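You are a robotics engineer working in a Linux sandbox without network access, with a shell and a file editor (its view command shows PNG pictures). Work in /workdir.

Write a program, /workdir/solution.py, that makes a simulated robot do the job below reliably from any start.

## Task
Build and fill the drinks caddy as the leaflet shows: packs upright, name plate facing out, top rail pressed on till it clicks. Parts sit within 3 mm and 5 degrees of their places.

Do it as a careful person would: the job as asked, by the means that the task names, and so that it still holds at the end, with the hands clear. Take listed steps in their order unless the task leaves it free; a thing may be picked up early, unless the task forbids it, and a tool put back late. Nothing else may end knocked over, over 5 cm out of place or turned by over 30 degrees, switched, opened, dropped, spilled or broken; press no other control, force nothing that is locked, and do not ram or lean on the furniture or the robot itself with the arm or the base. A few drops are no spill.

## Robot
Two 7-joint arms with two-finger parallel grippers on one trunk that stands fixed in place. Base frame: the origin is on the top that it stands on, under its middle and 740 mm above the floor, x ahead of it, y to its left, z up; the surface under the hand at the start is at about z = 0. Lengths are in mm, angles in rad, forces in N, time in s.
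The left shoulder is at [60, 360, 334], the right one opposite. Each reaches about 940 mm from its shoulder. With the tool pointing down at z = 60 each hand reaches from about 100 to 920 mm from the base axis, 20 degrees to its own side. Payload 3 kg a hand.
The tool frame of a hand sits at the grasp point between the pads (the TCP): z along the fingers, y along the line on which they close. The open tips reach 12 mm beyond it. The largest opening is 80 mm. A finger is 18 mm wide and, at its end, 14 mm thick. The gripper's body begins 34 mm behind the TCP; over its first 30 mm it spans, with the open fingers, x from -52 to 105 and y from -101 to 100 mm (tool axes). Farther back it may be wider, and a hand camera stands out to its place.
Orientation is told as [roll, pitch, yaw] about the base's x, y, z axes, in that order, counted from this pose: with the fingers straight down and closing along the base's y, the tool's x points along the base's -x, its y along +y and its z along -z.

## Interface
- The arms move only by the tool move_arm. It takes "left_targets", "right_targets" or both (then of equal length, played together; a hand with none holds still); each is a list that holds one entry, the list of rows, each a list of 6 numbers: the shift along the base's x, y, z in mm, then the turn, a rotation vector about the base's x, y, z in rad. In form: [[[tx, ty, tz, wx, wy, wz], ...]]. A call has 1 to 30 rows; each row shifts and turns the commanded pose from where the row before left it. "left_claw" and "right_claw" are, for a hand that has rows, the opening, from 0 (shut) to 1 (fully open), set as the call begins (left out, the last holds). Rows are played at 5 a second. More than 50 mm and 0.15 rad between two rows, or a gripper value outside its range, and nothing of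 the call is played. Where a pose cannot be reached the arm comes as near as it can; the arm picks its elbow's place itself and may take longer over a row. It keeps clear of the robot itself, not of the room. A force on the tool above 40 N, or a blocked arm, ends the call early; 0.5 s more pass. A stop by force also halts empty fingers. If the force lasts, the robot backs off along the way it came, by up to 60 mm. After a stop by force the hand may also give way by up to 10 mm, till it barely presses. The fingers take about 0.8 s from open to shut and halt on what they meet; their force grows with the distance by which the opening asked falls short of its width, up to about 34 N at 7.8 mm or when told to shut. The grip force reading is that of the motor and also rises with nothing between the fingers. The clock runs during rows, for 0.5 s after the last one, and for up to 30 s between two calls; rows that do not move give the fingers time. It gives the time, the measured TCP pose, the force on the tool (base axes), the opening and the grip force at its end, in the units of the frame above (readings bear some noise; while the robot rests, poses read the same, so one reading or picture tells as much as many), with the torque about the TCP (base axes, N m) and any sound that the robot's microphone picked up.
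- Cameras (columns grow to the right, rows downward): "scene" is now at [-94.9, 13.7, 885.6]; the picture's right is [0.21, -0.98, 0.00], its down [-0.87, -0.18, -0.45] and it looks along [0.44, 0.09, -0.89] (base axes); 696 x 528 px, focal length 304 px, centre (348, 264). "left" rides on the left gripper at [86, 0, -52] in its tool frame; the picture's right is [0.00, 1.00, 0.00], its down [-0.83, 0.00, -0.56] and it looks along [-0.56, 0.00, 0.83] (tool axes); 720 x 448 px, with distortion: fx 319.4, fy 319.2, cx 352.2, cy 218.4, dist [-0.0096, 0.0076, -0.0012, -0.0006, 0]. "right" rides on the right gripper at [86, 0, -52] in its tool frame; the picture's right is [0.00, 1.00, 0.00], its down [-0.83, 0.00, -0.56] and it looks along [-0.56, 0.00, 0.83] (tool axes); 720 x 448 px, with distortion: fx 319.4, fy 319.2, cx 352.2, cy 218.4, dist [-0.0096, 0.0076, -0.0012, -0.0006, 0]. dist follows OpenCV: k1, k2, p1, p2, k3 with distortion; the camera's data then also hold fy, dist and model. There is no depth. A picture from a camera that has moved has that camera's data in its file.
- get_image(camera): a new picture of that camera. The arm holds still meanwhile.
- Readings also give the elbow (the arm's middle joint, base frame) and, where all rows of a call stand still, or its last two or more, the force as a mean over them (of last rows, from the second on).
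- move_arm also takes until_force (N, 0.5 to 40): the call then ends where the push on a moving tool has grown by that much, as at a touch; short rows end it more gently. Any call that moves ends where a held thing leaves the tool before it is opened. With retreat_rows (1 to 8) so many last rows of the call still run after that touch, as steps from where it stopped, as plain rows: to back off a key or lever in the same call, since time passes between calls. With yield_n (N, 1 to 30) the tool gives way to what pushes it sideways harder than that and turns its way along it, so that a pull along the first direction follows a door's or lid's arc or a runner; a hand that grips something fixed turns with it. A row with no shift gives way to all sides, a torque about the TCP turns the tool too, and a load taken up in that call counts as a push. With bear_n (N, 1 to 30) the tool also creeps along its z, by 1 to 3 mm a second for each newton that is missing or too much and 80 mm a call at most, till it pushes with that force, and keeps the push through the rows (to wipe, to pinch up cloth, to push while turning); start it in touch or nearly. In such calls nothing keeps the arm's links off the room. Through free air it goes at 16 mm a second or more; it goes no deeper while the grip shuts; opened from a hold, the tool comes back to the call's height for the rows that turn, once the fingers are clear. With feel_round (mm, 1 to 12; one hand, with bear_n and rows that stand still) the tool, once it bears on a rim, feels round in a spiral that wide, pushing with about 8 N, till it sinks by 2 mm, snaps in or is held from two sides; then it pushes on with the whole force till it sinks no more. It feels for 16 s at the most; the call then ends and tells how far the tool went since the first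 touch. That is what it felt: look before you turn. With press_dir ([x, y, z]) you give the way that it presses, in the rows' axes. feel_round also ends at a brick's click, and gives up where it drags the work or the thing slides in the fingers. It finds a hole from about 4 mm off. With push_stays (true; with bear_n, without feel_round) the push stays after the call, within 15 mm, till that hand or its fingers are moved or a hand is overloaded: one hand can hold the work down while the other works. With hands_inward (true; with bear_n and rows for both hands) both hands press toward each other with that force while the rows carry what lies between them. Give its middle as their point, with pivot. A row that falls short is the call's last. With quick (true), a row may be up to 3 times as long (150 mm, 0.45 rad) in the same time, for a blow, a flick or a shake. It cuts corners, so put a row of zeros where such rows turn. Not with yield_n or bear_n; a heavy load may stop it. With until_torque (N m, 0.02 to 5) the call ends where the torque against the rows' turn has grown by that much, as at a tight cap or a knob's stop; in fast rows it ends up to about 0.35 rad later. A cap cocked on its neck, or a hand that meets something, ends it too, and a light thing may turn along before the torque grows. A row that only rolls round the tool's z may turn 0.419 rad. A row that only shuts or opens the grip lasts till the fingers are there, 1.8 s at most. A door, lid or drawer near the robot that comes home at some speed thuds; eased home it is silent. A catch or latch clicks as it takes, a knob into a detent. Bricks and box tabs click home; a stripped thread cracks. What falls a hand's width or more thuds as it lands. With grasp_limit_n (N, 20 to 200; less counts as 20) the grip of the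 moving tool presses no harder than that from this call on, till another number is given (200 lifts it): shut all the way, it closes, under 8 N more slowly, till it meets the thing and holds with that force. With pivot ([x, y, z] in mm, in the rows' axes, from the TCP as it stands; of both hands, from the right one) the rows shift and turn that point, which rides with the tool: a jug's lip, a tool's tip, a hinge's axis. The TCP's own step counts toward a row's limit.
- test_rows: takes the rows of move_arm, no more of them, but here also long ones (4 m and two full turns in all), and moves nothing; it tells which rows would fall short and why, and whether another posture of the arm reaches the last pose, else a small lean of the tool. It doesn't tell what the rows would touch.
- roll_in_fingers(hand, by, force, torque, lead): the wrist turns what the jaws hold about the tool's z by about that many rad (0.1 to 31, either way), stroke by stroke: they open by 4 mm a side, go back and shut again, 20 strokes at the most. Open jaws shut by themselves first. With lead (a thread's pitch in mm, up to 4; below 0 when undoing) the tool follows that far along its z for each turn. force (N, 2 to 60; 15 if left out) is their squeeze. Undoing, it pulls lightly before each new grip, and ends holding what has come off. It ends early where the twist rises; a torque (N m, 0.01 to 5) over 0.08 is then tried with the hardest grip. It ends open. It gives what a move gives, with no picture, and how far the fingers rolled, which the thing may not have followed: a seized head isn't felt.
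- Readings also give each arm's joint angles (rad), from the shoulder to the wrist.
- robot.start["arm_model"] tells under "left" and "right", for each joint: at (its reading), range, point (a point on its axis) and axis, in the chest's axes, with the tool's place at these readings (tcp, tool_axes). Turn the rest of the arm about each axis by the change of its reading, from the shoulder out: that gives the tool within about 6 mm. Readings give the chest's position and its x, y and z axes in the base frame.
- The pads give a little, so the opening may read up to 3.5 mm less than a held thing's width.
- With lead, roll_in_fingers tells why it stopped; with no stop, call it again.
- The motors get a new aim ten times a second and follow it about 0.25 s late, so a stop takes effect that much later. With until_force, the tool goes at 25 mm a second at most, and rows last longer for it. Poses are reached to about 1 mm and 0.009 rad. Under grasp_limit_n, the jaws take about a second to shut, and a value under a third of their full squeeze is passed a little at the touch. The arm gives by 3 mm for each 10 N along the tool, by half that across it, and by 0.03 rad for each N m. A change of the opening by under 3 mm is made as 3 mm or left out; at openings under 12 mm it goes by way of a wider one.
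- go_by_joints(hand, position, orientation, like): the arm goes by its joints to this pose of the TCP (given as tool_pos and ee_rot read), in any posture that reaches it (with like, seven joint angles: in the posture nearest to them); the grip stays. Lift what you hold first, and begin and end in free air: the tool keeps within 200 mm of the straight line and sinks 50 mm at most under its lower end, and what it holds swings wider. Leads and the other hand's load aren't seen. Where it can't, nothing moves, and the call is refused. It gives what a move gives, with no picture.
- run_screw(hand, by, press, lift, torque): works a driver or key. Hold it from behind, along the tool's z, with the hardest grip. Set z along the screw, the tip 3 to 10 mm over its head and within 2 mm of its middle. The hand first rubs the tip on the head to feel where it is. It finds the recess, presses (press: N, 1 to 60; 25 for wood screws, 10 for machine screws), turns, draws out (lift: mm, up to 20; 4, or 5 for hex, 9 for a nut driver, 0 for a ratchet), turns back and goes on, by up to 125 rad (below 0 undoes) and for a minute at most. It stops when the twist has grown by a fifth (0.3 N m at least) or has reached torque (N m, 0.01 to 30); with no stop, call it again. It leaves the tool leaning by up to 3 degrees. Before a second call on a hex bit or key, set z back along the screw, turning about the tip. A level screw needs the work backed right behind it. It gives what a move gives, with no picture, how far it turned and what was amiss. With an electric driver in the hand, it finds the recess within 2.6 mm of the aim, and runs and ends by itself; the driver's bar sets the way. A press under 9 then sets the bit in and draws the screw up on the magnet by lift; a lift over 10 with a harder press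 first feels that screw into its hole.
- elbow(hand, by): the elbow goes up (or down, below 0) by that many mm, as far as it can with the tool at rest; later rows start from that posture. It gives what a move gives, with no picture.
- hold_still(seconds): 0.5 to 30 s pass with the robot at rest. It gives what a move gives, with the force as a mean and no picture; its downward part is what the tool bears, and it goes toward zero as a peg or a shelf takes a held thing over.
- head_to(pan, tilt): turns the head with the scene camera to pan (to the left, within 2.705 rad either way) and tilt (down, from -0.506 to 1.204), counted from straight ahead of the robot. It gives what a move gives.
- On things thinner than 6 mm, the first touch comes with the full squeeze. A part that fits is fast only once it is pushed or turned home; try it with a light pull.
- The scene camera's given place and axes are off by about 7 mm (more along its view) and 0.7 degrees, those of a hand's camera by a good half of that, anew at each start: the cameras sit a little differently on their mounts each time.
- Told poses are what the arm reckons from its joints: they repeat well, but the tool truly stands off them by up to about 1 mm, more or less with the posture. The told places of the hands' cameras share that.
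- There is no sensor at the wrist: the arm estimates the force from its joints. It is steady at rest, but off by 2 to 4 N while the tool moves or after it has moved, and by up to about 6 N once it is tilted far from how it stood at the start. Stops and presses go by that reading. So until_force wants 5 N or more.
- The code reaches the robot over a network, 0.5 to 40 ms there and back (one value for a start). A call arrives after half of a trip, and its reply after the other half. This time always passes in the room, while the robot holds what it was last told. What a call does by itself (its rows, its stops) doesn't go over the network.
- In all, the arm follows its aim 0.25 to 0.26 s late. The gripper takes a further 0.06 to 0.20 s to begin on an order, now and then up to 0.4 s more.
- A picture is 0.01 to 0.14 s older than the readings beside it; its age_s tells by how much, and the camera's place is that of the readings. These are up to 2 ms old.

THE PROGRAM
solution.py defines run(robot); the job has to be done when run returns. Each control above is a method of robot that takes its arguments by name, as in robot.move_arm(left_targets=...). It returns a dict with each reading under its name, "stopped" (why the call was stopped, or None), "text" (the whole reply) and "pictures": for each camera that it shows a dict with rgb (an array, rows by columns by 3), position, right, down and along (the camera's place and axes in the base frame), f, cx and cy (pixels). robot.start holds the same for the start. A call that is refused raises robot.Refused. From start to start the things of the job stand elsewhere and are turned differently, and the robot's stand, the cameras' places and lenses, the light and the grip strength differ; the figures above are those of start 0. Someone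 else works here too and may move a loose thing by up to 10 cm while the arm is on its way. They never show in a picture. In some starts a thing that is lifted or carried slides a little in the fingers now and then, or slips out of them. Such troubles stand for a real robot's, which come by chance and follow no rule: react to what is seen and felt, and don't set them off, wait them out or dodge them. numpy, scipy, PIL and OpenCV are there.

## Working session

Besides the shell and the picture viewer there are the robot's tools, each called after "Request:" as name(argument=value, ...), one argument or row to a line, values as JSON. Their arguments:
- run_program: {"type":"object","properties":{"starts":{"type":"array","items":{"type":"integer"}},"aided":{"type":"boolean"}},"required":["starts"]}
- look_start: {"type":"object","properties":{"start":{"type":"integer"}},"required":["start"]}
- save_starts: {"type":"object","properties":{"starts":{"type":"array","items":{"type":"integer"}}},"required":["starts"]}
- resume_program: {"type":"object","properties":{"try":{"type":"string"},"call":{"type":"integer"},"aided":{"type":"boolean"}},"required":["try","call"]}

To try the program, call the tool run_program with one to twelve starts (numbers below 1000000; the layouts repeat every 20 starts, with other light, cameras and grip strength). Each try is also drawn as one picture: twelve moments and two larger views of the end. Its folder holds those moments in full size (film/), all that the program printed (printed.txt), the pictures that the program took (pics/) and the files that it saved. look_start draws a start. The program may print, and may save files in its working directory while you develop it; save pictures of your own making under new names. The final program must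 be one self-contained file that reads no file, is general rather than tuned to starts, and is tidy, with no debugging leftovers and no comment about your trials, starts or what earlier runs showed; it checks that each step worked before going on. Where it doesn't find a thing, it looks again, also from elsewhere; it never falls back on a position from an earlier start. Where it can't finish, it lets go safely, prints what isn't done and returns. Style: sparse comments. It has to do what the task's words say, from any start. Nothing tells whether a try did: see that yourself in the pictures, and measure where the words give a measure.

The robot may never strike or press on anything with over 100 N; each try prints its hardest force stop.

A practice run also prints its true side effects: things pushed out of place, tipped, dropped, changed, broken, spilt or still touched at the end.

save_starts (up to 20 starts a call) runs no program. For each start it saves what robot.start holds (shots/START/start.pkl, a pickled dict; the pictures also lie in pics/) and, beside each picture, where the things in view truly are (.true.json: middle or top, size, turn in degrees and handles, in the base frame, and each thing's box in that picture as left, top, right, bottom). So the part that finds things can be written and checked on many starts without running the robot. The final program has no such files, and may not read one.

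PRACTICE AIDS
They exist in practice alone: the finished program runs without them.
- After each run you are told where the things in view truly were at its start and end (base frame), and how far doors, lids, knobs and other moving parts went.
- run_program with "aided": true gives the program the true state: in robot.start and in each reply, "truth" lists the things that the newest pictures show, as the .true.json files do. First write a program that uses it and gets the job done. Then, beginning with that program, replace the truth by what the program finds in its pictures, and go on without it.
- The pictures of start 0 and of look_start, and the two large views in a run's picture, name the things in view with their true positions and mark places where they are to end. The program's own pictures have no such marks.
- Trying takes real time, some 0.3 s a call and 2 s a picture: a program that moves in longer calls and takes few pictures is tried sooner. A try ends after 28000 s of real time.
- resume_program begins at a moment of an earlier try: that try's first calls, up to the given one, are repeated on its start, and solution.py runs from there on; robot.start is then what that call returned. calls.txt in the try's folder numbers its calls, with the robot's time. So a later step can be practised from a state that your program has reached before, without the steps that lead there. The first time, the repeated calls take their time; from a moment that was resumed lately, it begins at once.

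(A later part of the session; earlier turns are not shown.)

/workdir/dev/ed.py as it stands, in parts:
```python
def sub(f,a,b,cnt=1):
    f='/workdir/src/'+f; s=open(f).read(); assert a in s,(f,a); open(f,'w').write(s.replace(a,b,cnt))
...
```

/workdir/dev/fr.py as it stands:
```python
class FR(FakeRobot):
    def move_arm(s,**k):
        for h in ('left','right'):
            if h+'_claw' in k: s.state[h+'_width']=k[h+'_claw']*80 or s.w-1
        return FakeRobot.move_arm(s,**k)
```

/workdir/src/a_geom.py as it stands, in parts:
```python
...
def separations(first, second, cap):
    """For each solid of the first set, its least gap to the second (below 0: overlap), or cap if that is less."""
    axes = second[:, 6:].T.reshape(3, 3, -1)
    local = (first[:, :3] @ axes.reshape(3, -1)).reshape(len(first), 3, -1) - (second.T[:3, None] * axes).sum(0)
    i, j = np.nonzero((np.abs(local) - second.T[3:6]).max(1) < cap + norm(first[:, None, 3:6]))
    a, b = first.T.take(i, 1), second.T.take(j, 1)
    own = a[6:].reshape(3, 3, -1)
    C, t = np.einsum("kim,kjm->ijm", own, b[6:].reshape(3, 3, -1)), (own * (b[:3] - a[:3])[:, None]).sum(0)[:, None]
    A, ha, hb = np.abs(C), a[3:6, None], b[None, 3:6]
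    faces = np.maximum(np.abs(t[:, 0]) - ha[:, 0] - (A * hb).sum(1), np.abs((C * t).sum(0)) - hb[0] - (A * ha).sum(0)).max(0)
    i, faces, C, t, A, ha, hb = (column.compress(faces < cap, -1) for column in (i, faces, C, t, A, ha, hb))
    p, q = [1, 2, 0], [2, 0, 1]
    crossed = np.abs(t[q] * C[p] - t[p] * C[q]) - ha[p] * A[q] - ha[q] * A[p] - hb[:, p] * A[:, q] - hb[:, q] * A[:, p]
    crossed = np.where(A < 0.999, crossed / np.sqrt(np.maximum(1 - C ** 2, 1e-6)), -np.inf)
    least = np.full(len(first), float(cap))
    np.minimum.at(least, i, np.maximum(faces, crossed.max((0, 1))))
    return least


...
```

```bash
cd /workdir && cat src/f_cell.py src/g_scene.py
```

```text
# ---------------------------------------------------------------- moving about the table

HOVER = 40.0
MEETING_PLACES = ((560, -190, 200), (480, -90, 230), (400, 0, 270))


class Cell:
    """The two arms, what is known to stand round them, and safe ways between poses."""

    def __init__(self, robot):
        self.robot = robot
        self.arms = {side: Arm(robot, side) for side in ("left", "right")}
        self.things, self.racks, self.parked = [], [], set()
        unknown = Shape([box((100, 600), (-520, 660), (0, 105))])
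        envelope = Shape([box((-330, 330), (-2, 2), (0, 300))])
        self.outlines = [Thing("parts", unknown, np.eye(4)), Thing("leaflet", envelope, leaning(LEAFLET_X, 180))]

    def other(self, arm):
        return self.arms["left" if arm.side == "right" else "right"]

    def obstacles(self, skip=(), floor=True):
        held = [arm.held for arm in self.arms.values()]
        rows = [solids(thing.boxes, thing.T) for thing in self.things + self.racks + self.outlines
                if thing not in skip and thing not in held and not thing.lost]
        return np.vstack([solids(ROOM if floor else ROOM[1:], np.eye(4))] + rows)

    def clearance(self, arm, poses, alone=False):
        """The gap that the hand and its load leave at each of these tool poses."""
        other, obstacles = self.other(arm), self.obstacles()
        if not alone and other.side not in self.parked:
            obstacles = np.vstack([obstacles, *other.bulk([other.T])])
        return np.min([separations(part, obstacles, 55).reshape(len(poses), -1).min(1) for part in arm.bulk(poses)], 0)

    def exits(self, arm, T):
        """A few poses near T with much room, to which the straight way is no tighter than T is."""
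        twists = np.random.default_rng(0).normal((0, 0, 30, 0, 0, 0), (22, 22, 18, 0.1, 0.1, 0.1), (200, 6))
        room = np.array([self.clearance(arm, twisted(T, twists * share)) for share in (0, 0.25, 0.5, 0.75, 1)])
        merit = room[-1] - 100 * (room.min(0) < room[0] - 1.5) - arm.postures(twisted(T, twists))[1]
        return list(twisted(T, twists[np.argsort(-merit)[:2]]))

    def waypoints(self, arm, ends, cramped):
        """The two ends, then poses above them and high between them, with their joint angles."""
        exits = [U for T in ends for U in self.exits(arm, T)] if cramped else []
        raised = exits + [shifted(T, EZ * by + arm.outward(T) * out) for T in ends + exits
                          for by, out in ((30, 0), (70, 0), (120, 0), (170, 0), (50, 50), (120, 80)) if T[2, 3] + by < 330]
        q, cost = arm.postures(ends + raised)
        q[0] = q[0] if cost[0] < 10 else arm.q
        if cost[1] > 10:
            raise Trouble("the place is out of the %s hand's reach" % arm.side)
        bends = arm.postures([pose(arm.shoulder * (1, 1, 0) + (reach, 0, z), DOWN)
                              for reach in (380, 480, 600) for z in (210, 300)])[0]
        high = np.array([[turn, *bent[1:6], roll] for bent in bends for roll in q[:2, 6]
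                         for turn in np.linspace(q[0, 0], q[1, 0], 4)])
        kept = [k for k in range(len(q)) if k < 2 or cost[k] < 10]
        return np.array([*np.array(ends + raised)[kept], *arm.forward(high)[0]]), np.vstack([q[kept], high])

    def route(self, arm, target):
        for margin, cramped in ((50, False), (22, False), (8, False), (8, True), (3, True))[not arm.held:]:
            path = self.shortest(arm, *self.waypoints(arm, [arm.aim, target], cramped), margin)
            if path:
                return path
        raise Trouble("the %s hand has no clear way" % arm.side)

    def shortest(self, arm, poses, q, margin):
        """The shortest way between the first two poses that keeps clear of everything, by more the farther it is from them."""
        def clear(path):
            away = np.maximum(norm(np.array(path)[:, None, :2, 3] - poses[:2, :2, 3]) - 5, 0)
            return self.clearance(arm, path) >= np.minimum((room - 2 + margin / 100 * away).min(1), margin)

        room, legs = self.clearance(arm, poses[:2]), {}
        length = norm(poses[:, None, :3, 3] - poses[:, :3, 3]) / 60 + np.abs(q[:, None] - q).max(2) / 0.2 + 2
        length += 60 * np.maximum(q[:, 3] - 2.93, 0)
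        length[:, ~clear(poses)] = 0
        while True:
            previous = dijkstra(length, indices=0, return_predecessors=True)[1]
            if previous[1] < 0:
                return None
            way = [1]
            while way[0]:
                way.insert(0, previous[way[0]])
            for a, b in zip(way, way[1:]):
                if (a, b) not in legs:
                    path = legs[a, b] = arm.sweep(q[[a, b]], poses[[a, b]])
                    length[a, b] *= clear([T for A, B in zip([poses[a], *path], path) for T in line(A, B, 20, 0.08)]).all()
            if all(length[a, b] for a, b in zip(way, way[1:])):
                return [T for a, b in zip(way, way[1:]) for T in [*legs[a, b], poses[b]]]

    def travel(self, arm, target, opening=None):
        other = self.other(arm)
        if other.side not in self.parked and not other.held:
            self.park(other)
        self.parked.discard(arm.side)
        self.go(arm, target, opening, 1)

    def go(self, arm, target, opening=None, rest=0):
        arm.opening = arm.opening if opening is None else opening
        for _ in range(3):
            if arm.twisted and target is not arm.berth:
                self.go(arm, arm.berth, opening)
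            arm.follow(self.route(arm, target), opening, rest)
            if arm.arrived(target):
                return self.straighten(arm)
            if arm.stopped == "out of reach":
                self.unfold(arm)
            elif arm.stopped:
                raise Trouble("the %s hand met something" % arm.side)
            arm.aim = arm.T
        raise Trouble("the %s hand fell short" % arm.side)

    def straighten(self, arm):
        """Brings an elbow that has drifted aside back upright, in steps where the tool would stray too far."""
        if arm.twisted:
            arm.call("elbow", hand=arm.side, by=200)
        for _ in range(3):
            before = abs(arm.q[2])
            for share in (1, 0.5, 0.3) if before > 0.4 else ():
                q, stray = arm.swivel(share)
                if stray < (80 if arm.arrived(arm.berth) else 0.6 * self.clearance(arm, [arm.T])[0]) and arm.take_posture(q):
                    break
            if abs(arm.q[2]) > before - 0.1:
                return

    def unfold(self, arm):
        """Frees an arm that has leant its elbow too far."""
        way = line(arm.T, shifted(arm.T, 45 * arm.outward(arm.T) + 10 * EZ), 15)
        if self.clearance(arm, way).min() > 5:
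            arm.follow(way)
        arm.call("elbow", hand=arm.side, by=200)

    def park(self, arm):
        self.go(arm, arm.berth)
        self.parked.add(arm.side)

    def view(self, arm, T):
        self.travel(arm, T, None if arm.held else 80)
        return arm.look()

    def usable(self, arm, poses, margin=25.0, awkward=3.0):
        """Those of the poses that the arm reaches with room to spare, the easiest first."""
        (q, cost), room = arm.postures(poses), self.clearance(arm, poses, not self.other(arm).held)
        cost += 30 * np.maximum(q[:, 3] - 2.9, 0)
        return [poses[k] for k in np.argsort(cost) if cost[k] < awkward and room[k] > margin]

    def meeting(self, first, relative, penalties):
        """A pose in free air for one hand from which the other reaches one of the relative poses, and which one."""
        second, inward = self.other(first), -np.sign(first.shoulder[1])
        options = [(pose(at, rot(EX * inward * lean) @ rot(-EY * out) @ pointing(roll * PI / 6)), 0.5 * k)
                   for k, at in enumerate(MEETING_PLACES) for lean in (0.1, 0.45, 0.8, 1.15, 1.45)
                   for out in (-0.2, 0.25, 0.7) for roll in range(12)]
        poses, cost = (np.array(column) for column in zip(*options))
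        cost += first.postures(poses)[1] + 100 * (self.clearance(first, poses, True) < 25)
        theirs = poses[:, None] @ np.array(relative)
        i, j = np.nonzero((cost < 5)[:, None] & (theirs[..., 2, 2] < 0.15) & (inward * theirs[..., 1, 2] < 0.05))
        total = cost[i] + np.array(penalties)[j] + 2 * np.maximum(theirs[i, j, 2, 2] + 0.4, 0)
        i, j, total = (column[np.argsort(total)[:1500]] for column in (i, j, total))
        if len(i):
            total += np.maximum(*(second.postures(theirs[i, j] @ pose(-EZ * back))[1] for back in (0, HOVER)))
        for k in np.argsort(total)[:50]:
            if total[k] < 30 and self.clearance(second, theirs[i[k], j[k]][None], True)[0] > 25:
                return poses[i[k]], j[k]
        return None, None

    def varied(self, arm, poses, count):
        """A few usable poses that differ most in their axes, in an order that is quick to visit."""
        poses = self.usable(arm, poses)
        chosen = poses[:1]
        while len(chosen) < min(count, len(poses)):
            chosen.append(max(poses, key=lambda T: min(norm(gap(T, other)[3:]) for other in chosen)))
        rolls = arm.postures(chosen)[0][:, 6] if chosen else []
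        chosen = [chosen[k] for k in np.argsort(rolls)]
        return chosen[::-1] if chosen and arm.q[6] > np.mean(rolls) else chosen


def leaning(x, y):
    return flat(x, y, 5, -PI / 2) @ pose(R=rot(-EX * LEAFLET_LEAN))


# ---------------------------------------------------------------- knowing where things are

# For each hand: where its camera looks (point, distance, yaw, tilt), and what it seeks in which part of the table.
LOOKS = {"left": (((400, 520, 0), 370, 0, 0.6), ((340, 480, 30), 290, 1.0, 0.45), ((380, 200, 0), 400, -0.6, 0.6),
                  ((300, 140, 0), 370, -1.0, 0.45)),
         "right": (((450, -400, 0), 400, 0, 0.6), ((420, -330, 20), 320, 1.6, 0.1), ((380, -170, 20), 320, 3.0, 0.1),
                   ((450, -120, 0), 400, 0, 0.6), ((400, -130, 20), 300, 0, 0.1), ((400, -100, 20), 320, -1.2, 0.1),
                   ((330, 60, 0), 400, 0.6, 0.6))}
KIT = {"left": (("long side", SIDE, 2), ("middle wall", MIDDLE, 1), ("top rail", RAIL, 1)),
       "right": (("divider", DIVIDER, 5), ("pack", PACK, 8), ("name plate", PLATE, 1))}
ZONES = {"left": ((150, 520), (250, 660)), "right": ((180, 620), (-520, 150)), "base": ((150, 420), (-30, 330))}
SEEN, FOUND, CERTAIN, PRINTED = 0.5, 0.6, 0.7, 0.09


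class Scene(Cell):
    def __init__(self, robot):
        super().__init__(robot)
        self.base, self.leaflet = Thing("base", BASE, None), Thing("leaflet", LEAFLET, None)
        self.overviews, self.random = {}, np.random.default_rng(0)

    def screens(self, *apart):
        held = {arm.held: (Shape(arm.held.shape.boxes + GROW * 2), arm.T @ inv(arm.grasp))
                for arm in self.arms.values() if arm.held}
        return [held.get(thing, (thing.shape, thing.T)) for thing in self.things + self.racks
                if thing not in apart and not thing.lost]

    def looks_of(self, thing):
        """The shape to know a thing by: the base counts with what has been built on it."""
        parts = [(part.shape, part.home) for part in self.things if part.home is not None and part.shape is not PACK]
        return built_shape(parts) if thing is self.base else thing.shape

    def loose(self, shape=None):
        return [thing for thing in self.things if thing.home is None and thing not in (self.base, self.leaflet)
                and shape in (None, thing.shape)]

    def holder(self, thing):
        return next((arm for arm in self.arms.values() if arm.held is thing), None)

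    def watcher(self, at):
        """The arm to look at a place with: the nearer one, unless it holds something."""
        arm = self.arms["left" if at[1] > 220 else "right"]
        return self.other(arm) if arm.held else arm

    def move_base(self, T):
        self.base.T = T
        for thing in self.things:
            if thing.home is not None:
                thing.T = T @ thing.home

    def look_round(self, arm, at, count, distance=240):
        poses = [arm.viewpoint(at, distance, yaw, tilt) for yaw in np.arange(12) * PI / 6 for tilt in (0.7, 0.35, 0)]
        return [self.view(arm, T) for T in self.varied(arm, poses, count)]

    def glance(self, arm, thing):
        """A picture of a thing from aside, at the least turn of the hand."""
        yaw = np.arctan2(-arm.T[1, 0], -arm.T[0, 0])
        for turn in (0.7, 1.4, 2.2, 0):
            poses = [arm.viewpoint(thing.middle, 230, yaw + way * turn, tilt) for way in (-1, 1) for tilt in (0, 0.35)]
            for T in self.usable(arm, poses, 20, 2)[:1]:
                return [self.view(arm, T)]
        return [arm.look()]

    def survey(self):
        for arm in self.arms.values():
            known = list(self.things)
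            for swing in (0, 0.35, -0.35):
                self.things = list(known)
                try:
                    self.take_stock(arm, swing)
                    break
                except Trouble as trouble:
                    print("Looking again:", trouble)
            else:
                raise Trouble("not all parts were found")
        self.outlines = self.trays()
        self.racks = [Thing("rack", RACKS[thing.shape], thing.T) for thing in self.things if thing.shape in RACKS]

    def take_stock(self, arm, swing):
        poses = [arm.viewpoint(at, distance, yaw + swing, tilt) for at, distance, yaw, tilt in LOOKS[arm.side]]
        views = [self.view(arm, T) for T in poses if self.usable(arm, [T], 10, 10)]
        self.find_base(arm, views)
        self.overviews[arm.side] = views
        if len(self.overviews) == 2:
            self.find_leaflet(sum(self.overviews.values(), []))
        for name, shape, count in KIT[arm.side]:
            if shape is PACK:
                found = search(views, PACK, ZONES[arm.side], count + 4, (0, TRAY_TOP), PACK_RESTS, self.screens())
                things = self.name_packs(views, found, list(TINTS))
            else:
                found = search(views, racked_shape(shape), ZONES[arm.side], count + 1, (TRAY_TOP,), STANDING, self.screens())
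                things = [Thing(name, shape, T) for score, T in found[:count] if score > FOUND]
            if len(things) < count:
                raise Trouble("a %s is missing" % name)
            self.things += things

    def find_base(self, arm, views):
        """Finds the base, and from it how this hand's camera sits."""
        def merit(T):
            return sum(sorted(support([view], BASE, snap([view], BASE, T, (16, 16, 12, 0, 0, 0.04))) for view in views)[-2:])

        base = self.base
        base.T = max(candidates(views, BASE, 0, ZONES["base"], 6, step=2.5) + [base.T] * (base in self.things), key=merit)
        close = self.look_round(arm, base.middle, 5)
        calibrate(arm, views + close, base)
        base.T = max((base.T, base.T @ ABOUT_FACE), key=lambda T: support(close, SLOT, T))
        if len(close) < 3 or support(close, BASE, base.T) < 0.6:
            raise Trouble("the base is not clear to see")
        arm.recentre(pad_offset(views + close, arm.width))
        arm.doubt = 0
        if base not in self.things:
            self.things.append(base)

    def find_leaflet(self, views):
        found = [fit(views, LEAFLET, snap(views, LEAFLET, leaning(LEAFLET_X, y), (14, 25, 3, 0, 0, 0.05)),
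                     (8, 8, 2, 0.005, 0.01, 0.03)) for y in range(10, 330, 40)]
        self.leaflet.T = max(found, key=lambda T: support(views, LEAFLET, T))
        if support(views, LEAFLET, self.leaflet.T) < SEEN:
            raise Trouble("the leaflet is not clear to see")
        self.things.append(self.leaflet)

    def name_packs(self, views, found, flavours):
        """Picks the packs of these flavours from found poses, by their colours: all of them or none."""
        screens, found = self.screens(), [(score, T) for score, T in found if score > SEEN]
        others = [screens + [(PACK, U) for score, U in found if score > 0.6 and not overlaps(PACK, T, [(PACK, U)], 6)] for _, T in found]
        tints = [tint_of(views, T, hiding) for (_, T), hiding in zip(found, others)]
        cost = np.array([[(norm(tint - TINTS[flavour]) / 0.3) ** 2 + (0.8 - score) * 4
                          for tint, (score, _) in zip(tints, found)] for flavour in flavours])
        rows, columns = linear_sum_assignment(cost)
        if len(rows) < len(flavours) or cost[rows, columns].max() > 1.3:
            return []
        packs = []
        for flavour, k in zip(flavours, columns):
            T = found[k][1] if found[k][1][2, 2] > -0.7 else found[k][1] @ head_down(PACK)
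            wrong_way = uprightness(views, T, others[k]) < (-0.5 if T[2, 2] > 0.7 else 0)
            packs.append(Thing(flavour, PACK, T @ head_down(PACK) if wrong_way else T))
        return packs

    def spot(self, views, thing, reach=5.0):
        """Corrects the pose of a resting thing from new pictures; tells whether they show it there."""
        shape, screens, prior = self.looks_of(thing), self.screens(thing), levelled(thing.shape, thing.T)
        turn, axes = reach * 1.6 / np.max(shape.hi - shape.lo), rot(EZ * yaw_of(prior))
        along = 0.6 if shape is DIVIDER else reach  # its dark ends are too faint to go by
        T = snap(views, shape, prior, (along, reach, 1.2, 0, 0, turn), screens, axes)
        T = fit(views, shape, T, (along / 2, reach / 2, 1, 0.003, 0.003, turn), screens, prior=prior, axes=axes)
        if support(views, shape, T, screens, 1) < SEEN:
            return False
        if thing is self.base:
            self.move_base(upright(T))
        else:
            thing.T = T
        return True

    def note_leans(self, views, shapes=LEANS):
        """Notes which parts of these shapes the pictures show tipped against a rim of their groove."""
        for thing in self.things:
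            if thing.home is not None and thing.shape in shapes:
                shape, screens, erect = thing.shape, self.screens(thing), upright(thing.home)
                poses = [fit(views, shape, self.base.T @ erect @ pose(R=rot(EX * way * LEANS[shape])), (1, 1, 0.7, 0.03, 0.003, 0.005),
                             screens, (3, 2, 1.3, 1), axes=thing.T[:3, :3]) for way in (0, -1, 1)]
                leans = np.array([T[2, 1] * (abs(T[2, 1]) > 0.6 * LEANS[shape]) for T in poses])
                scores = [support(views, shape, T, screens, 1) for T in poses] + 0.1 * (np.abs(leans - thing.home[2, 1]) < 0.08)
                if scores.max() > FOUND:
                    thing.home = erect @ pose(R=rot(EX * leans[scores.argmax()]))
                    thing.T = self.base.T @ thing.home

    def find_lost(self):
        for _ in range(6):
            for thing in [thing for thing in self.things if thing.lost][:1]:
                self.find_again(thing)

    def find_again(self, thing):
        """Seeks a thing that is no longer where it was, near there first, and notes neighbours that have moved too."""
        thing.lost, at, score = True, thing.middle * (1, 1, 0), 0
        arm, seek = self.watcher(at), self.seek_base if thing is self.base else self.seek
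        near = 70 + np.max(thing.shape.hi - thing.shape.lo) / 2 + 50 * (thing.shape in (BASE, PACK))
        for distance, reach in ((270, near), (400, 300)):
            aside = np.r_[self.random.uniform(-40, 40, 2) * min(thing.sought, 4), 15]
            views = self.look_round(arm, at + aside, 5, distance)
            if thing is not self.base and norm(self.base.middle - at) < 200:
                self.spot(views, self.base)
                self.note_leans(views)
            for other in self.loose():
                if not other.lost and not self.holder(other) and norm((other.middle - at)[:2]) < 100:
                    other.lost = support(views, other.shape, other.T, self.screens(other), 1) < 0.35
            score = max(score, seek(views, thing, [around(x, reach) for x in at[:2]]))
            if score > CERTAIN:
                break
        thing.lost, thing.sought = score < FOUND, (thing.sought + 1) * (score < FOUND)
        if thing.shape in (SIDE, MIDDLE) and norm(self.base.middle - at) < 200:
            self.note_uprooted(views)
        if thing.lost:
            raise Trouble("the %s is not to be found" % thing.name)

    def note_uprooted(self, views):
        """Notes a long side that the pictures show outside its groove."""
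        for side in self.things:
            if side.shape is SIDE and side.home is not None and support(views, SIDE, side.T, self.screens(side), 1) < SEEN:
                before, side.lost = side.T, True
                if self.seek(views, side, [around(x, 200) for x in before[:2, 3]]) > CERTAIN and not alike(SIDE, before, side.T):
                    side.home = None
                side.T, side.lost = side.T if side.home is None else before, False

    def seek_base(self, views, base, region):
        scored = [(0, base.T)]
        for T in [base.T, *candidates(views, BASE, 0, region, 4, step=2)]:
            self.move_base(T if T[:3, 0] @ scored[0][1][:3, 0] > 0 else T @ ABOUT_FACE)
            if self.spot(views, base, 8):
                scored.append((support(views, self.looks_of(base), base.T, self.screens(base), 1) + 0.1, base.T))
        score, T = max(scored, key=lambda item: item[0])
        self.move_base(T)
        return score

    def seek(self, views, thing, region):
        """Notes the likeliest pose of a thing in a region; tells how well the pictures bear that out."""
        shape, screens = thing.shape, self.screens() + [(tray.shape, tray.T) for tray in self.outlines]
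        poses = [polish(views, shape, T, screens, True)[1] for T in (thing.T, *(laid(shape, thing.T, floor) for floor in FLOORS))]
        for printed in ((LEAFLET, PLATE, PACK), ()):
            bare = [unclaimed(view, screens, printed) for view in views]
            poses += [T for _, T in search(bare, shape, region, 3, FLOORS, PACK_RESTS if shape is PACK else PART_RESTS, screens)]
            poses += search_fallen(bare, shape, region, screens)
            found = [(np.mean([support(each, shape, T, screens) for each in (views, bare)]), T) for T in poses
                     if not buried(shape, T, screens) and not any(other is shape and alike(shape, T, at) for other, at in screens)]
            found.sort(key=lambda item: -item[0])
            if shape is PACK:
                found = [(1, pack.T) for pack in self.name_packs(views, found[:20], [thing.name])]
            score, T = found[0] if found else (0, None)
            if score > CERTAIN:
                break
        if score > FOUND:
            thing.T = T @ head_down(PLATE) if shape is PLATE and T[2, 2] < -0.7 else T
        return score

    def read_plate(self, plate):
        """Turns the name plate's axes so that its print stands upright on the face toward -y, as far as pictures tell."""
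        def merit(T, side):
            eye, face = apply(T, arm.mount[:3, 3]), apply(plate.T, [(x, 2.2 * side, z) for x in (-30, 0, 30) for z in (10, 24)])
            if any(hidden(apply(inv(at), eye), apply(inv(at), face), shape.boxes).sum() > 1 for shape, at in self.screens(plate)):
                return 0
            return side * plate.T[:3, 1] @ (eye - plate.middle) / norm(eye - plate.middle)

        arm, marks = self.watcher(plate.middle), {}
        poses = self.usable(arm, [arm.viewpoint(plate.middle, distance, yaw, tilt) for distance in (220, 270)
                                  for yaw in np.arange(16) * PI / 8 for tilt in (-0.2, 0, 0.15, 0.3)], 15)
        for side in sorted((-1, 1), key=lambda side: side * plate.T[0, 1]):
            for T in [T for T in sorted(poses, key=lambda T: -round(5 * merit(T, side)))[:2] if merit(T, side) > 0.25]:
                views = [self.view(arm, T)]
                if not self.spot(views, plate):
                    plate.lost = True
                    raise Trouble("it is no longer there")
                mark = lettering(views, plate.T, side, self.screens(plate))
                if mark:
                    marks[side] = mark
                    break
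            if max(marks.get(side, [0])) > PRINTED:
                break
        if marks:
            side = max(marks, key=lambda side: max(marks[side]))
            if len(marks) == 1 and max(marks[side]) < PRINTED:
                side = -side
            elif marks[side][1] > max(marks[side][0], PRINTED):
                plate.T = plate.T @ head_down(PLATE)
            if side > 0:
                plate.T = plate.T @ ABOUT_FACE

    def trays(self):
        """The two trays, placed by the parts that stand in their racks."""
        trays = []
        for racked, ahead in ((self.loose(MIDDLE), -35), (self.loose(DIVIDER) + self.loose(PLATE), 65.5)):
            yaw = np.median([yaw_of(thing.T) % PI for thing in racked]) - PI / 2
            local = np.median([thing.T[:3, 3] @ rot(EZ * yaw) for thing in racked], 0)
            trays.append(Thing("tray", TRAY, flat(0, 0, 0, yaw) @ flat(local[0] + ahead, local[1], 0)))
        return trays

    def bare_spots(self, shared):
        """Points of the table with nothing round them, which one hand reaches easily, or both if shared."""
        spots = np.array([(x, y, 0) for x in range(380, 670, 47) for y in range(-600, -90, 50)], float)
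        costs = np.array([arm.postures([pose(spot + 78 * EZ, DOWN) for spot in spots])[1] for arm in self.arms.values()])
        easy = (costs.max(0) if shared else costs.min(0)) < 1.5
        needed = np.array([box((-40, 40), (-40, 40), (3, 110)), box((-75, 75), (-100, 100), (110, 260))])
        room = separations(solids(needed, [pose(spot) for spot in spots]), self.obstacles(floor=False), 20).reshape(-1, 2).min(1)
        return sorted(spots[easy & (room > 10)], key=lambda spot: -spot[1])[:8]
```

```bash
cd /workdir && cat src/e_arm.py; cat dev/md.sh dev/mk.sh dev/slip2.py; cat /tmp/t6.py
```

```text
# ---------------------------------------------------------------- arms

DOWN = np.diag([-1.0, 1.0, -1.0])
STILL = [0.0] * 6


def pointing(yaw, tilt=0.0):
    """Tool axes; a tilt above 0 leans the wrist away from the camera's side."""
    return rot(EZ * yaw) @ rot(EY * tilt) @ DOWN


class Arm:
    def __init__(self, robot, side):
        self.robot, self.side = robot, side
        start, model = robot.start, robot.start["arm_model"][side]
        chest = pose(start["chest position"], np.array(start["chest axes"]).T)
        self.zero, self.limits = np.array(model["at"]), np.array(model["range"])
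        self.points, self.axes = apply(chest, model["point"]), np.array(model["axis"]) @ chest[:3, :3].T
        self.axes /= norm(self.axes)[:, None]
        self.zero_tool = chest @ pose(model["tcp"], np.array(model["tool_axes"]).T)
        self.shoulder = self.points[0]
        # Out of the way, with the upper arm nearly upright: there the elbow can be turned back from any posture.
        self.berth = self.forward(np.array([[0.75 * np.sign(self.shoulder[1] * self.axes[0, 2]), 0.1, 0, 2.1, 0, PI - 2.2, 0]]))[0][0]
        self.clicks, self.pads = 0, np.eye(4)
        self.read(start)
        self.aim, self.opening = self.T, self.width
        self.mount = inv(self.T) @ camera_pose(start["pictures"][side])
        self.mount_error, self.doubt = np.eye(4), 6.0
        self.held = self.grasp = self.span = self.inspected = None

    def read(self, reply):
        side = self.side
        axes = Rotation.from_euler("xyz", reply[side + "_ee_rot"]).as_matrix() @ DOWN
        self.T = pose(reply[side + "_tool_pos"], axes) @ self.pads
        self.q, self.width = np.array(reply[side + "_joint angles"]), reply[side + "_width"]
        self.force, self.stopped, self.text = np.array(reply[side + "_force"]), reply["stopped"], reply["text"]
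        self.clicks += "click" in self.text or "snap" in self.text

    def call(self, control, **arguments):
        try:
            reply = getattr(self.robot, control)(**arguments)
        except self.robot.Refused as refusal:
            raise Trouble("the %s arm refused: %s" % (self.side, refusal))
        if control != "get_image":
            self.read(reply)
        return reply

    def recentre(self, offset):
        """Moves the tool frame to where the pads truly are."""
        step = pose(offset)
        self.pads, self.T, self.aim, self.mount = self.pads @ step, self.T @ step, self.aim @ step, inv(step) @ self.mount

    def forward(self, q):
        """Tool poses, and each joint's point and axis, for rows of joint angles."""
        R, t = np.tile(np.eye(3), (len(q), 1, 1)), np.zeros((len(q), 3))
        points, axes = np.empty((2, len(q), 7, 3))
        for i in range(7):
            points[:, i], axes[:, i] = R @ self.points[i] + t, R @ self.axes[i]
            R = R @ Rotation.from_rotvec(np.outer(q[:, i] - self.zero[i], self.axes[i])).as_matrix()
            t = points[:, i] - R @ self.points[i]
        T = np.tile(np.eye(4), (len(q), 1, 1))
        T[:, :3, :3], T[:, :3, 3] = R, t
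        return T @ self.zero_tool, points, axes

    def solve(self, q, targets):
        """The joint angles near q that give the tool poses with the third joint left as it is, and which of them do."""
        for _ in range(25):
            T, points, axes = self.forward(q)
            error = np.c_[(targets[:, :3, 3] - T[:, :3, 3]) / 300,
                          rotvec(targets[:, :3, :3] @ T[:, :3, :3].transpose(0, 2, 1))]
            J = np.concatenate([np.cross(axes, T[:, None, :3, 3] - points) / 300, axes], 2)
            J[:, 2] = 0
            step = (J @ np.linalg.solve(J.transpose(0, 2, 1) @ J + 1e-3 * np.eye(6), error[..., None]))[..., 0]
            q = q + step / np.maximum(1, np.abs(step).max(1, keepdims=True) / 0.35)
            if np.abs(step).max() < 1e-5:
                break
        return q, norm(error) < 2e-3

    def postures(self, targets):
        """Joint angles with the elbow straight up for each tool pose, and how awkward each is (over 10: out of reach)."""
        targets = np.reshape(targets, (-1, 4, 4))
        wrist = targets[:, :3, 3] - 210 * targets[:, :3, 2] - self.shoulder
        q = np.tile([0.0, 0.35, 0.0, 2.0, 0.0, 0.8, 0.0], (len(targets), 1))
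        q[:, 0] = np.arctan2(wrist[:, 1], wrist[:, 0]) * self.axes[0, 2]
        turn = self.forward(q)[0][:, :3, :3].transpose(0, 2, 1) @ targets[:, :3, :3]
        q[:, 6] = np.arctan2(turn[:, 1, 0] - turn[:, 0, 1], turn[:, 0, 0] + turn[:, 1, 1])
        q[:, 6] *= np.sign(self.axes[6] @ self.zero_tool[:3, 2])
        q, solved = self.solve(q, targets)
        _, points, axes = self.forward(q)
        middle = self.limits.mean(1)
        q = middle + wrap(q - middle)
        wrists = np.stack([wrist + self.shoulder, points[:, 4]], 1)
        apart = norm(wrists[..., :2] - self.shoulder[:2] * (1, -1)).min(1)
        slack = np.c_[q - self.limits[:, 0], self.limits[:, 1] - q, (q[:, 3] - 0.55) / 2, (apart - 285) / 200,
                      norm(np.cross(axes[:, 4], axes[:, 6])) - 0.05]
        # By leaning its elbow the robot folds a little closer than the upright one allows, most with a straight wrist.
        slack[:, 10] = 2 * (slack[:, 10] + 0.04 + 0.05 * np.cos(q[:, 4]) ** 2)
        cost = (np.maximum(1 - slack / 0.35, 0) ** 2).sum(1) * 3 + 0.2 * q[:, 4] ** 2
        return q, np.where(solved & (slack.min(1) > 0.05), cost, 100)

    def rows(self, rows, opening=None, **options):
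        """Plays rows of shifts and turns; tells whether something stopped them."""
        if opening is not None:
            self.opening = min(opening, 80)
            options[self.side + "_claw"] = float(self.opening / 80)
        for first in range(0, len(rows), 30):
            path = list(itertools.accumulate(np.array(rows[first:first + 30]), nudged, initial=self.aim))
            told = np.array(path) @ inv(self.pads)
            steps = [gap(a, b).round(6).tolist() for a, b in zip(told, told[1:])]
            self.call("move_arm", **{self.side + "_targets": [steps]}, **options)
            self.aim = path[-1]
            if self.stopped or "out of reach" in self.text:
                self.aim, self.stopped = self.T, self.stopped or "out of reach"
            elif norm(gap(path[0], self.aim)[:3]) > 60 and norm(self.force) < 8:
                # A stop leaves the commanded pose in doubt; long free moves show where it is.
                self.aim = nudged(self.aim, 0.4 * gap(self.aim, self.T))
            if self.held and self.width < self.span - min(4, 0.7 * self.span):
                thing, self.held = self.held, None
                thing.T, thing.lost = self.T @ inv(self.grasp), True
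                raise Trouble("it slipped out of the fingers")
            if self.stopped:
                return True
        return False

    def follow(self, poses, opening=None, rest=0, **options):
        rows = [gap(a, b) for a, b in zip([self.aim, *poses], poses)]
        return self.rows(rows + [STILL] * rest, opening, **options)

    def shift(self, by, step=45.0, opening=None, rest=0, **options):
        return self.follow(line(self.aim, shifted(self.aim, by), step), opening, rest, **options)

    @property
    def twisted(self):
        return abs(self.q[2]) > 1.3

    def swivel(self, share):
        """Joint angles that undo this share of the elbow's drift, and how far the tool strays on the way there."""
        turn = share * self.q[2]
        q, solved = self.solve(self.q[None] + (turn, 0, -turn, 0, 0, 0, 0), self.forward(self.q[None])[0])
        way = self.forward(np.linspace(self.q, q[0], 9))[0][:, :3, 3]
        within = ((q > self.limits[:, 0]) & (q < self.limits[:, 1] - 0.02)).all()
        return q[0], norm(way - way[0]).max() if solved[0] and within else np.inf

    def take_posture(self, q):
        """Tells whether the robot found a way to these joint angles."""
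        told = self.aim @ inv(self.pads)
        try:
            self.call("go_by_joints", hand=self.side, position=told[:3, 3].tolist(), like=q.tolist(),
                      orientation=Rotation.from_matrix(told[:3, :3] @ DOWN).as_euler("xyz").tolist())
        except Trouble:
            return False
        self.rows([STILL])
        return True

    def bulk(self, poses):
        """The solids of the hand, as it is and as it is told to open, and of its load at these tool poses."""
        load = [solids(self.held.shape.boxes, np.array(poses) @ inv(self.grasp))] if self.held else []
        return [hand(poses, self.width), hand(poses, self.opening), *load]

    def outward(self, T):
        away = (T[:3, 3] - self.shoulder) * (1, 1, 0)
        return away / norm(away)

    def arrived(self, T):
        error = gap(self.T, T)
        return norm(error[:3]) < 5 and norm(error[3:]) < 0.04

    def sweep(self, q, poses):
        """Rows' poses from one pose to another, along the path that turning the joints evenly gives."""
        def reached(shares):
            return self.forward(q[0] + np.outer(shares, q[1] - q[0]))[0]

        shares = np.linspace(0, 1, 41)
        dense = reached(shares)
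        steps = np.maximum(norm(np.diff(dense[:, :3, 3], axis=0)) / 44,
                           norm(rotvec(dense[1:, :3, :3] @ dense[:-1, :3, :3].transpose(0, 2, 1))) / 0.135)
        length = np.r_[0, np.cumsum(steps)]
        shares = np.r_[np.interp(np.linspace(0, length[-1], int(length[-1]) + 2)[1:-1], length, shares), 1]
        before, after = gap(dense[0], poses[0]), gap(dense[-1], poses[1])
        path = [nudged(T, before + s * (after - before)) for T, s in zip(reached(shares), shares)]
        return [T for a, b in zip([poses[0], *path], path) for T in line(a, b, 49, 0.148)]

    def viewpoint(self, at, distance, yaw, tilt):
        """The tool pose that aims the camera at a point."""
        R = pointing(yaw, tilt)
        return pose(np.asarray(at, float) - R @ (distance * self.mount[:3, 2] + self.mount[:3, 3]), R)

    def look(self):
        return View(self.call("get_image", camera=self.side)["pictures"][self.side], self)
#!/bin/bash
# md.sh [stop_after|None] [state.pkl] [extra.py]
cd /workdir
echo "D.stop_after = ${1:-None}" > /tmp/opt.py
if [ -n "$2" ] && [ "$2" != "-" ]; then python3 -c "
import base64,zlib,sys
print('D.state = %r' % base64.b64encode(zlib.compress(open('$2','rb').read())).decode())" >> /tmp/opt.py; fi
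dev/mk.sh dev/dbg.py /tmp/opt.py $3
#!/bin/bash
cd /workdir; cat src/[a-y]_*.py "$@" > solution.py; python3 -m py_compile solution.py

# ---- test: let parts fall on the way to the caddy, and tip a wall
D.rng = None; D.dropped = []; D.aiming = False; D.tipped = False
DROPS = {PLATE: .4, SIDE: .3, MIDDLE: .6, DIVIDER: .18, PACK: .1, RAIL: .6}
def _rng(s):
    if D.rng is None: D.rng = np.random.default_rng(int(abs(s.base.T[0, 3]) * 1e6))
    return D.rng
@wrapm(Job, 'aim')
def _(o, s, arm, home, trusting=False):
    rng = _rng(s); thing = arm.held
    if thing not in D.dropped and rng.random() < DROPS[thing.shape]:
        D.dropped.append(thing); other = s.other(arm)
        if other.side not in s.parked and not other.held: s.park(other)
        s.parked.discard(arm.side)
        path = s.route(arm, shifted(s.base.T @ home, EZ * AIMING_HEIGHTS[thing.shape][0]) @ arm.grasp)
        k = max(1, int(len(path) * rng.uniform(0.25, 1)))
        arm.follow(path[:k])
        arm.held = None
        arm.follow(path[k:k + 1], arm.opening + 14, rest=1)
        thing.T = arm.T @ inv(arm.grasp); thing.lost = True
        log('DROPPED', thing.name, k, 'of', len(path), P(thing.T), 'on base', P(inv(s.base.T) @ thing.T))
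        raise Trouble('test drop')
    thing in D.dropped or D.dropped.append(thing)
    return o(s, arm, home, trusting)
@wrapm(Job, 'install')
def _(o, s, thing, homes):
    rng = _rng(s)
    if thing.shape is DIVIDER and not D.tipped:
        D.tipped = True
        if rng.random() < 0.4:
            wall = [t for t in s.things if t.shape is SIDE][int(rng.integers(2))]; arm = s.arms['left']
            grip = s.picks(wall, arm)[0]
            top = shifted(wall.T @ grip.grasp, EZ * (SIDE.hi[2] + 3 - grip.grasp[2, 3]))
            s.travel(arm, shifted(top, EZ * HOVER), 14); arm.follow(line(arm.aim, top, 5), until_force=10)
            arm.shift(s.base.T[:3, 1] * np.sign(wall.home[1, 3]) * 11, 1.5, until_force=8); arm.rows([STILL], 31); s.withdraw(arm)
            log('DROPPED (tipped) wall', P(wall.home))
    return o(s, thing, homes)
R=Run('runs/029_start125'); print(sorted(R.V))
ks=sorted(R.V)[-5:]
j=job_at(Run('runs/027_start125'),'runs/027_start125',71)
for t,(_,_,T,home,lost) in zip(j.things,R.things(ks[0])): t.T,t.lost,t.home=T,lost,home
V=[R.view(k) for k in ks]; wall=j.loose(MIDDLE)[0]; t0=time.time()
j.spot(V,j.base); j.note_leans(V); wall.T=pose([243.8,102.6,25.7],Rotation.from_euler('xyz',[82.2,.2,23.2],degrees=True).as_matrix()); wall.lost=False
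print([(t.name,round(support(V,SIDE,t.T,j.screens(t),1),2)) for t in j.things if t.shape is SIDE])
j.note_uprooted(V); print([(t.name,P(t.T),t.home is None) for t in j.things if t.shape is SIDE],time.time()-t0)
print([[t[0] for t in s] for s in j.todo()][:2])
for up,shared in ((EZ,True),(EZ,False),(upward(wall.T),False)):
    sp=j.spots_for(MIDDLE,up,shared); g,b=j.choose(wall,sp,j.parts()); print(len(sp),g and (g.arm.side,P(g.grasp),g.cost,g.goal is not None),b,time.time()-t0)
g,b=j.choose(wall,j.goals(either_way(0,0,GROOVE_FLOOR)),j.parts()); print(g and (g.arm.side,P(g.grasp),g.cost,g.goal is not None),b,time.time()-t0)
side=j.loose(SIDE)[0]
g,b=j.choose(side,j.goals(either_way(0,41,GROOVE_FLOOR)),j.parts()); print(g and (g.arm.side,P(g.grasp),g.cost,g.goal is not None),b,time.time()-t0)
```

```bash
cd /workdir && cat > /tmp/e.py <<'E'
from ed import *
sub('a_geom.py', ".reshape(len(first), 3, -1) - (second.T[:3, None] * axes).sum(0)", ".reshape(len(first), 3, len(second)) - (second.T[:3, None] * axes).sum(0)")
E
PYTHONPATH=dev python3 /tmp/e.py && time dev/r.sh dev/fake.py dev/fr.py dev/rv.py dev/case.py /tmp/t6.py; cat dev/dbg.py; cat dev/dr.sh
```

```text
[1, 2, 3, 4, 5, 6, 7, 8, 9, 10, 11, 12, 13, 14, 15]
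[('long side', np.float64(0.77)), ('long side', np.float64(0.24))]
[('long side', array([217.2, 128.1,  10.3,  12.2,  -0. ,  22.5]), False), ('long side', array([ 247.4,   54.2,   21.6,  -91. ,   -0. , -157.7]), True)] 54.09308648109436
[['long side'], ['middle wall']]
0 None None 55.656655073165894
16 None None 61.40288496017456
16 None None 62.55863404273987
None None 63.93898940086365
None None 66.34563088417053


# ======== debugging wrapper
import json, time, pickle, base64, zlib, traceback, io, warnings
warnings.filterwarnings('ignore', 'Gimbal')
np.set_printoptions(precision=2, suppress=True, linewidth=200)
class D:
    calls = 0; t = 0; pics = 0; truth = {}; t0 = time.time(); n = 0; depth = 0; stop_after = None; state = None; overlays = True; troubles = 0; max_troubles = 60; limit = 6000
_log = open('log.txt', 'w')
def log(*a):
    print('[%d %.0fs r%.0f]' % (D.calls, D.t, time.time() - D.t0), *a, file=_log, flush=True)
def P(T): return np.r_[T[:3, 3], np.degrees(Rotation.from_matrix(T[:3, :3]).as_euler('xyz'))].round(1) if T is not None else None
def G(A, B):
    g = gap(A, B); return np.r_[g[:3], np.degrees(g[3:])].round(2)
_print = print
def print(*a, **k):
    if 'file' not in k:
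        log('PRINT', *a); D.troubles += 1
        if D.troubles > D.max_troubles: D.max_troubles = 1e9; raise RuntimeError('too many troubles')
    _print(*a, **k)
class Spy:
    def __init__(s, r): s._r = r; s.start = r.start; s.Refused = r.Refused
    def __getattr__(s, name):
        f = getattr(s._r, name)
        def g(*a, **k):
            if time.time() - D.t0 > D.limit: D.limit = 1e9; raise RuntimeError('real time limit')
            rep = f(*a, **k); D.calls += 1; D.t = rep.get('time_s', D.t)
            if name == 'get_image':
                D.pics += 1; tr = rep.get('truth')
                if tr: D.truth = tr if isinstance(tr, list) else tr['things']
            else:
                h = 'left' if 'left_targets' in k or k.get('hand') == 'left' else 'right'
                rows = k.get(h + '_targets', [[]])[0]
                extra = [l for l in rep['text'].split('\n') if not l.startswith(('left_', 'right_', 'time_s', 'chest', 'head pan', 'truth', 'stopped in', 'left joints', 'right joints'))]
                log('   ', name, h[0], len(rows), {a: (round(b, 2) if isinstance(b, float) else b) for a, b in k.items() if 'targets' not in a and a not in ('position', 'like', 'orientation')}, 'p', rep[h + '_tool_pos'], 'F', rep[h + '_force'], 'w', rep[h + '_width'], 'gf', rep[h + '_finger_force'], 'STOP %s' % rep['stopped'].replace('the force on the tool changed by as much as was asked', 'touch').split('; the commanded')[0][8:] if rep['stopped'] else '', ' | '.join(extra)[:300])
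            return rep
        return g
def _draw(v, items, screens=()):
    sc = 1.5; im = (255 * (v.rgb / 255) ** 0.8).astype(np.uint8); im = cv2.resize(im, None, fx=sc, fy=sc, interpolation=cv2.INTER_CUBIC)
    for shape, T in items:
        E = Edges(v, shape, T, 4, screens)
        if not E.count: continue
        off, r = E.match(1.5); ed = shape.outline(apply(inv(T), v.camera[:3, 3]))
        for k, o, rr in zip(E.index, off, r):
            uv = (v.project(apply(T, ed[k, :6].reshape(2, 3))) + .5) * sc - .5
            col = (0, 255, 0) if abs(o) < 0.7 and rr > .3 else (255, 255, 0) if abs(o) < 1.5 and rr > .3 else (255, 0, 0)
            m = uv.mean(0); uv = m + (uv - m) * 0.5
            cv2.line(im, tuple((uv[0] * 16).astype(int)), tuple((uv[1] * 16).astype(int)), col, 1, cv2.LINE_AA, 4)
    return np.ascontiguousarray(im[::-1, ::-1])
def overlay(tag, v, items, screens=()):
    if D.overlays: cv2.imwrite('o%03d_%s.jpg' % (getattr(v, 'pic', 0), tag.replace(' ', '')), _draw(v, items, screens)[..., ::-1], [1, 85])
def nearest(thing, T=None):
    T = thing.T if T is None else T
    if not D.truth: return ''
    c = apply(T, (thing.shape.lo + thing.shape.hi) / 2); t = min(D.truth, key=lambda t: norm(c - t['centre']))
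    return 'truth %s %s d=%s yaw %s tilt %s' % (t['name'], t['centre'], (c - t['centre']).round(1), t.get('yaw'), t.get('tilt'))
SHAPES = {k: v for k, v in list(globals().items()) if isinstance(v, Shape)}
class Pk(pickle.Pickler):
    def persistent_id(s, o):
        if isinstance(o, Spy): return 'robot'
        if isinstance(o, Shape):
            for k, v in SHAPES.items():
                if v is o: return k
        if isinstance(o, View): return 'view'
    def reducer_override(s, o):
        if isinstance(o, type) and globals().get(o.__name__) is o and o.__name__ in ('Job', 'Arm', 'Thing', 'Shape', 'Grip'): return eval, (o.__name__,)
        return NotImplemented
class Unpk(pickle.Unpickler):
    def persistent_load(s, k): return s.robot if k == 'robot' else None if k == 'view' else SHAPES[k]
    def find_class(s, m, n): return (lambda name: globals()[name]) if n == 'eval' else super().find_class(m, n)
def dump(o, name):
    b = io.BytesIO(); Pk(b).dump(o); open(name, 'wb').write(b.getvalue())
def wrapm(cls, name):
    def deco(f):
        if hasattr(cls, name):
            orig = getattr(cls, name); setattr(cls, name, lambda s, *a, **k: f(orig, s, *a, **k))
    return deco
@wrapm(Arm, 'rows')
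def _(o, s, *a, **k):
    r = o(s, *a, **k); log('      lag', G(s.aim, s.T), 'q', s.q); return r
_views = {}
@wrapm(Arm, 'look')
def _(o, s):
    v = o(s); v.pic = D.pics; D.last = v
    _views[v.pic] = dict(side=s.side, T=s.T, mount=s.mount, mount_error=s.mount_error, width=s.width, doubt=s.doubt, held=s.held and s.held.name, grasp=s.grasp, call=D.calls, truth=D.truth,
        things=[(t.name, [k for k, x in SHAPES.items() if x is t.shape][0], t.T, t.home, t.lost) for t in D.job.things])
    return v
@wrapm(Job, 'spot')
def _(o, s, views, thing, *a, **k):
    before = thing.T; r = o(s, views, thing, *a, **k)
    log('spot', thing.name, 'pic', views[0].pic, r, 'sup %.2f' % support(views, s.looks_of(thing), thing.T, s.screens(thing)), P(thing.T), 'moved', G(before, thing.T), nearest(thing))
    overlay('spot_' + thing.name, views[0], [(s.looks_of(thing), thing.T)], s.screens(thing))
    return r
@wrapm(Job, 'feel_grasp')
def _(o, s, arm, view, *a, **k):
    before = arm.grasp; r = o(s, arm, view, *a, **k); T = view.tool @ inv(arm.grasp)
    log('grasp', arm.held.name, 'pic', view.pic, 'sup %.2f' % r, 'change in tool', G(inv(before), inv(arm.grasp)), 'at', P(T), nearest(arm.held, T))
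    overlay('grasp_' + arm.held.name, view, [(arm.held.shape, T)])
    return r
@wrapm(Job, 'take')
def _(o, s, thing, grip, *a, **k):
    log('TAKE', thing.name, grip.arm.side, P(thing.T), 'grasp', P(grip.grasp), 'w', grip.width, 'cost %.1f' % grip.cost, 'goal', P(grip.goal)); r = o(s, thing, grip, *a, **k); log('taken', r); return r
@wrapm(Job, 'let_go')
def _(o, s, arm, *a, **k):
    if arm.held: log('let go', arm.held.name, 'on base', P(inv(s.base.T) @ arm.T @ inv(arm.grasp)))
    return o(s, arm, *a, **k)
@wrapm(Job, 'align')
def _(o, s, arm, target, *a, **k):
    log('align from', G(arm.T, target)); r = o(s, arm, target, *a, **k); log('align to', G(arm.T, target)); return r
@wrapm(Job, 'creep')
def _(o, s, arm, *a, **k):
    r = o(s, arm, *a, **k); log('crept to', P(inv(s.base.T) @ arm.T @ inv(arm.grasp))); return r
@wrapm(Job, 'check')
def _(o, s, arm, thing, home):
    ok = False
    try: o(s, arm, thing, home); ok = True
    finally: log('CHECKED', thing.name, ok, nearest(thing))
@wrapm(Job, 'read_plate')
def _(o, s, plate):
    T = plate.T; o(s, plate); log('PLATE read', G(T, plate.T))
_lettering = lettering
def lettering(*a):
    r = _lettering(*a); log('lettering', a[2], r and np.round(np.array(r, float), 3).tolist()); return r
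@wrapm(Job, 'drag')
def _(o, s, thing, goals):
    T = thing.T; log('DRAG', thing.name, P(T)); o(s, thing, goals); log('dragged', G(T, thing.T))
@wrapm(Job, 'lay_down')
def _(o, s, arm): log('LAY DOWN', arm.held.name); o(s, arm)
@wrapm(Job, 'hand_over')
def _(o, s, giver, *a, **k):
    log('HANDOVER from', giver.side, giver.held.name, P(giver.grasp)); return o(s, giver, *a, **k)
@wrapm(Job, 'close_on')
def _(o, s, thing, grip, away):
    log('close on', thing.name, grip.arm.side, P(thing.T), 'grasp', P(grip.grasp), nearest(thing))
    if s.holder(thing): overlay('pass_' + thing.name, D.last, [(thing.shape, thing.T)])
    r = o(s, thing, grip, away); log('closed', r, P(grip.arm.grasp)); return r
@wrapm(Job, 'inspect')
def _(o, s, arm):
    log('INSPECT', arm.held.name, P(arm.grasp)); r = o(s, arm); log('inspected', P(arm.grasp)); return r
@wrapm(Job, 'unfold')
def _(o, s, arm): log('UNFOLD', arm.q); o(s, arm); log('unfolded', arm.q)
@wrapm(Job, 'straighten')
def _(o, s, a):
    q = a.q; o(s, a)
    if abs(q[2]) > 0.4: log('STRAIGHTEN', a.side, q, '->', a.q, 'lag', G(a.aim, a.T))
@wrapm(Job, 'tamp')
def _(o, s, thing, high): log('TAMP', thing.name, high); o(s, thing, high)
@wrapm(Job, 'sits')
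def _(o, s, views, thing, home):
    r = o(s, views, thing, home); log('sits', thing.name, r, 'pic', views[0].pic, 'lost', thing.lost, G(s.base.T @ home, thing.T)); overlay('sits_' + thing.name, views[0], [(thing.shape, thing.T)], s.screens(thing)); return r
@wrapm(Job, 'rock')
def _(o, s, arm, *a):
    r = o(s, arm, *a); log('ROCKED to', P(inv(s.base.T) @ arm.T @ inv(arm.grasp))); return r
@wrapm(Job, 'stroke')
def _(o, s, arm, T, move): log('STROKE', arm.side, 'on base', P(inv(s.base.T) @ T), move @ s.base.T[:3, :3]); o(s, arm, T, move)
@wrapm(Job, 'note_leans')
def _(o, s, views, shapes=LEANS):
    o(s, views, shapes)
    if shapes: log('leans' if not any(t.tipped for t in s.things) else 'LEANS', 'pic', views[0].pic, [(t.name, P(t.home)) for t in s.things if t.tipped])
@wrapm(Job, 'set_down')
def _(o, s, thing, goals):
    log('SET DOWN', thing.name); return o(s, thing, goals)
@wrapm(Job, 'find_again')
def _(o, s, thing):
    log('FIND AGAIN', thing.name, P(thing.T)); o(s, thing); log('found again', P(thing.T), nearest(thing), 'lost:', [t.name for t in s.things if t.lost]); overlay('again_' + thing.name, D.last, [(thing.shape, thing.T)], s.screens(thing))
@wrapm(Job, 'go')
def _(o, s, arm, target, *a, **k):
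    try: return o(s, arm, target, *a, **k)
    except Trouble: log('go failed', arm.side, P(target), 'at', P(arm.T), 'q', arm.q, 'planned', arm.postures([target])[0][0]); raise
@wrapm(Job, 'survey')
def _(o, s):
    o(s)
    for t in s.things: log('found', t.name, P(t.T))
    for a in s.arms.values(): log('mount', a.side, G(np.eye(4), a.mount_error))
@wrapm(Job, 'easiest')
def _(o, s, *a):
    D.n += 1; dump(s, 'state_%04d.pkl' % D.calls); dump(_views, 'views.pkl')
    if D.stop_after is not None and D.n > D.stop_after: raise RuntimeError('debug stop')
    r = o(s, *a); log('=== INSTALL', r[1].name); return r
@wrapm(Job, '__init__')
def _(o, s, robot):
    D.job = s
    if D.state:
        u = Unpk(io.BytesIO(zlib.decompress(base64.b64decode(D.state)))); u.robot = robot; old = u.load(); s.__dict__.update(old.__dict__)
        type(s).survey = lambda s: None
    else: o(s, robot)
_run = run
def run(robot):
    try: _run(Spy(robot))
    except Exception:
        log(traceback.format_exc()); _print(traceback.format_exc()[-600:])
    dump(_views, 'views.pkl'); log('END')
#!/bin/bash
cd /workdir; export OMP_NUM_THREADS=1
echo "$@" | tr ' ' '\n' | xargs -P2 -I{} bash -c 'N="({},)" timeout 400 dev/r.sh dev/fake.py dev/dry0.py dev/dry.py > /tmp/dry_{}.txt 2>&1; cat /tmp/dry_{}.txt'
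real	1m7.706s
user	1m8.686s
sys	0m0.760s
```

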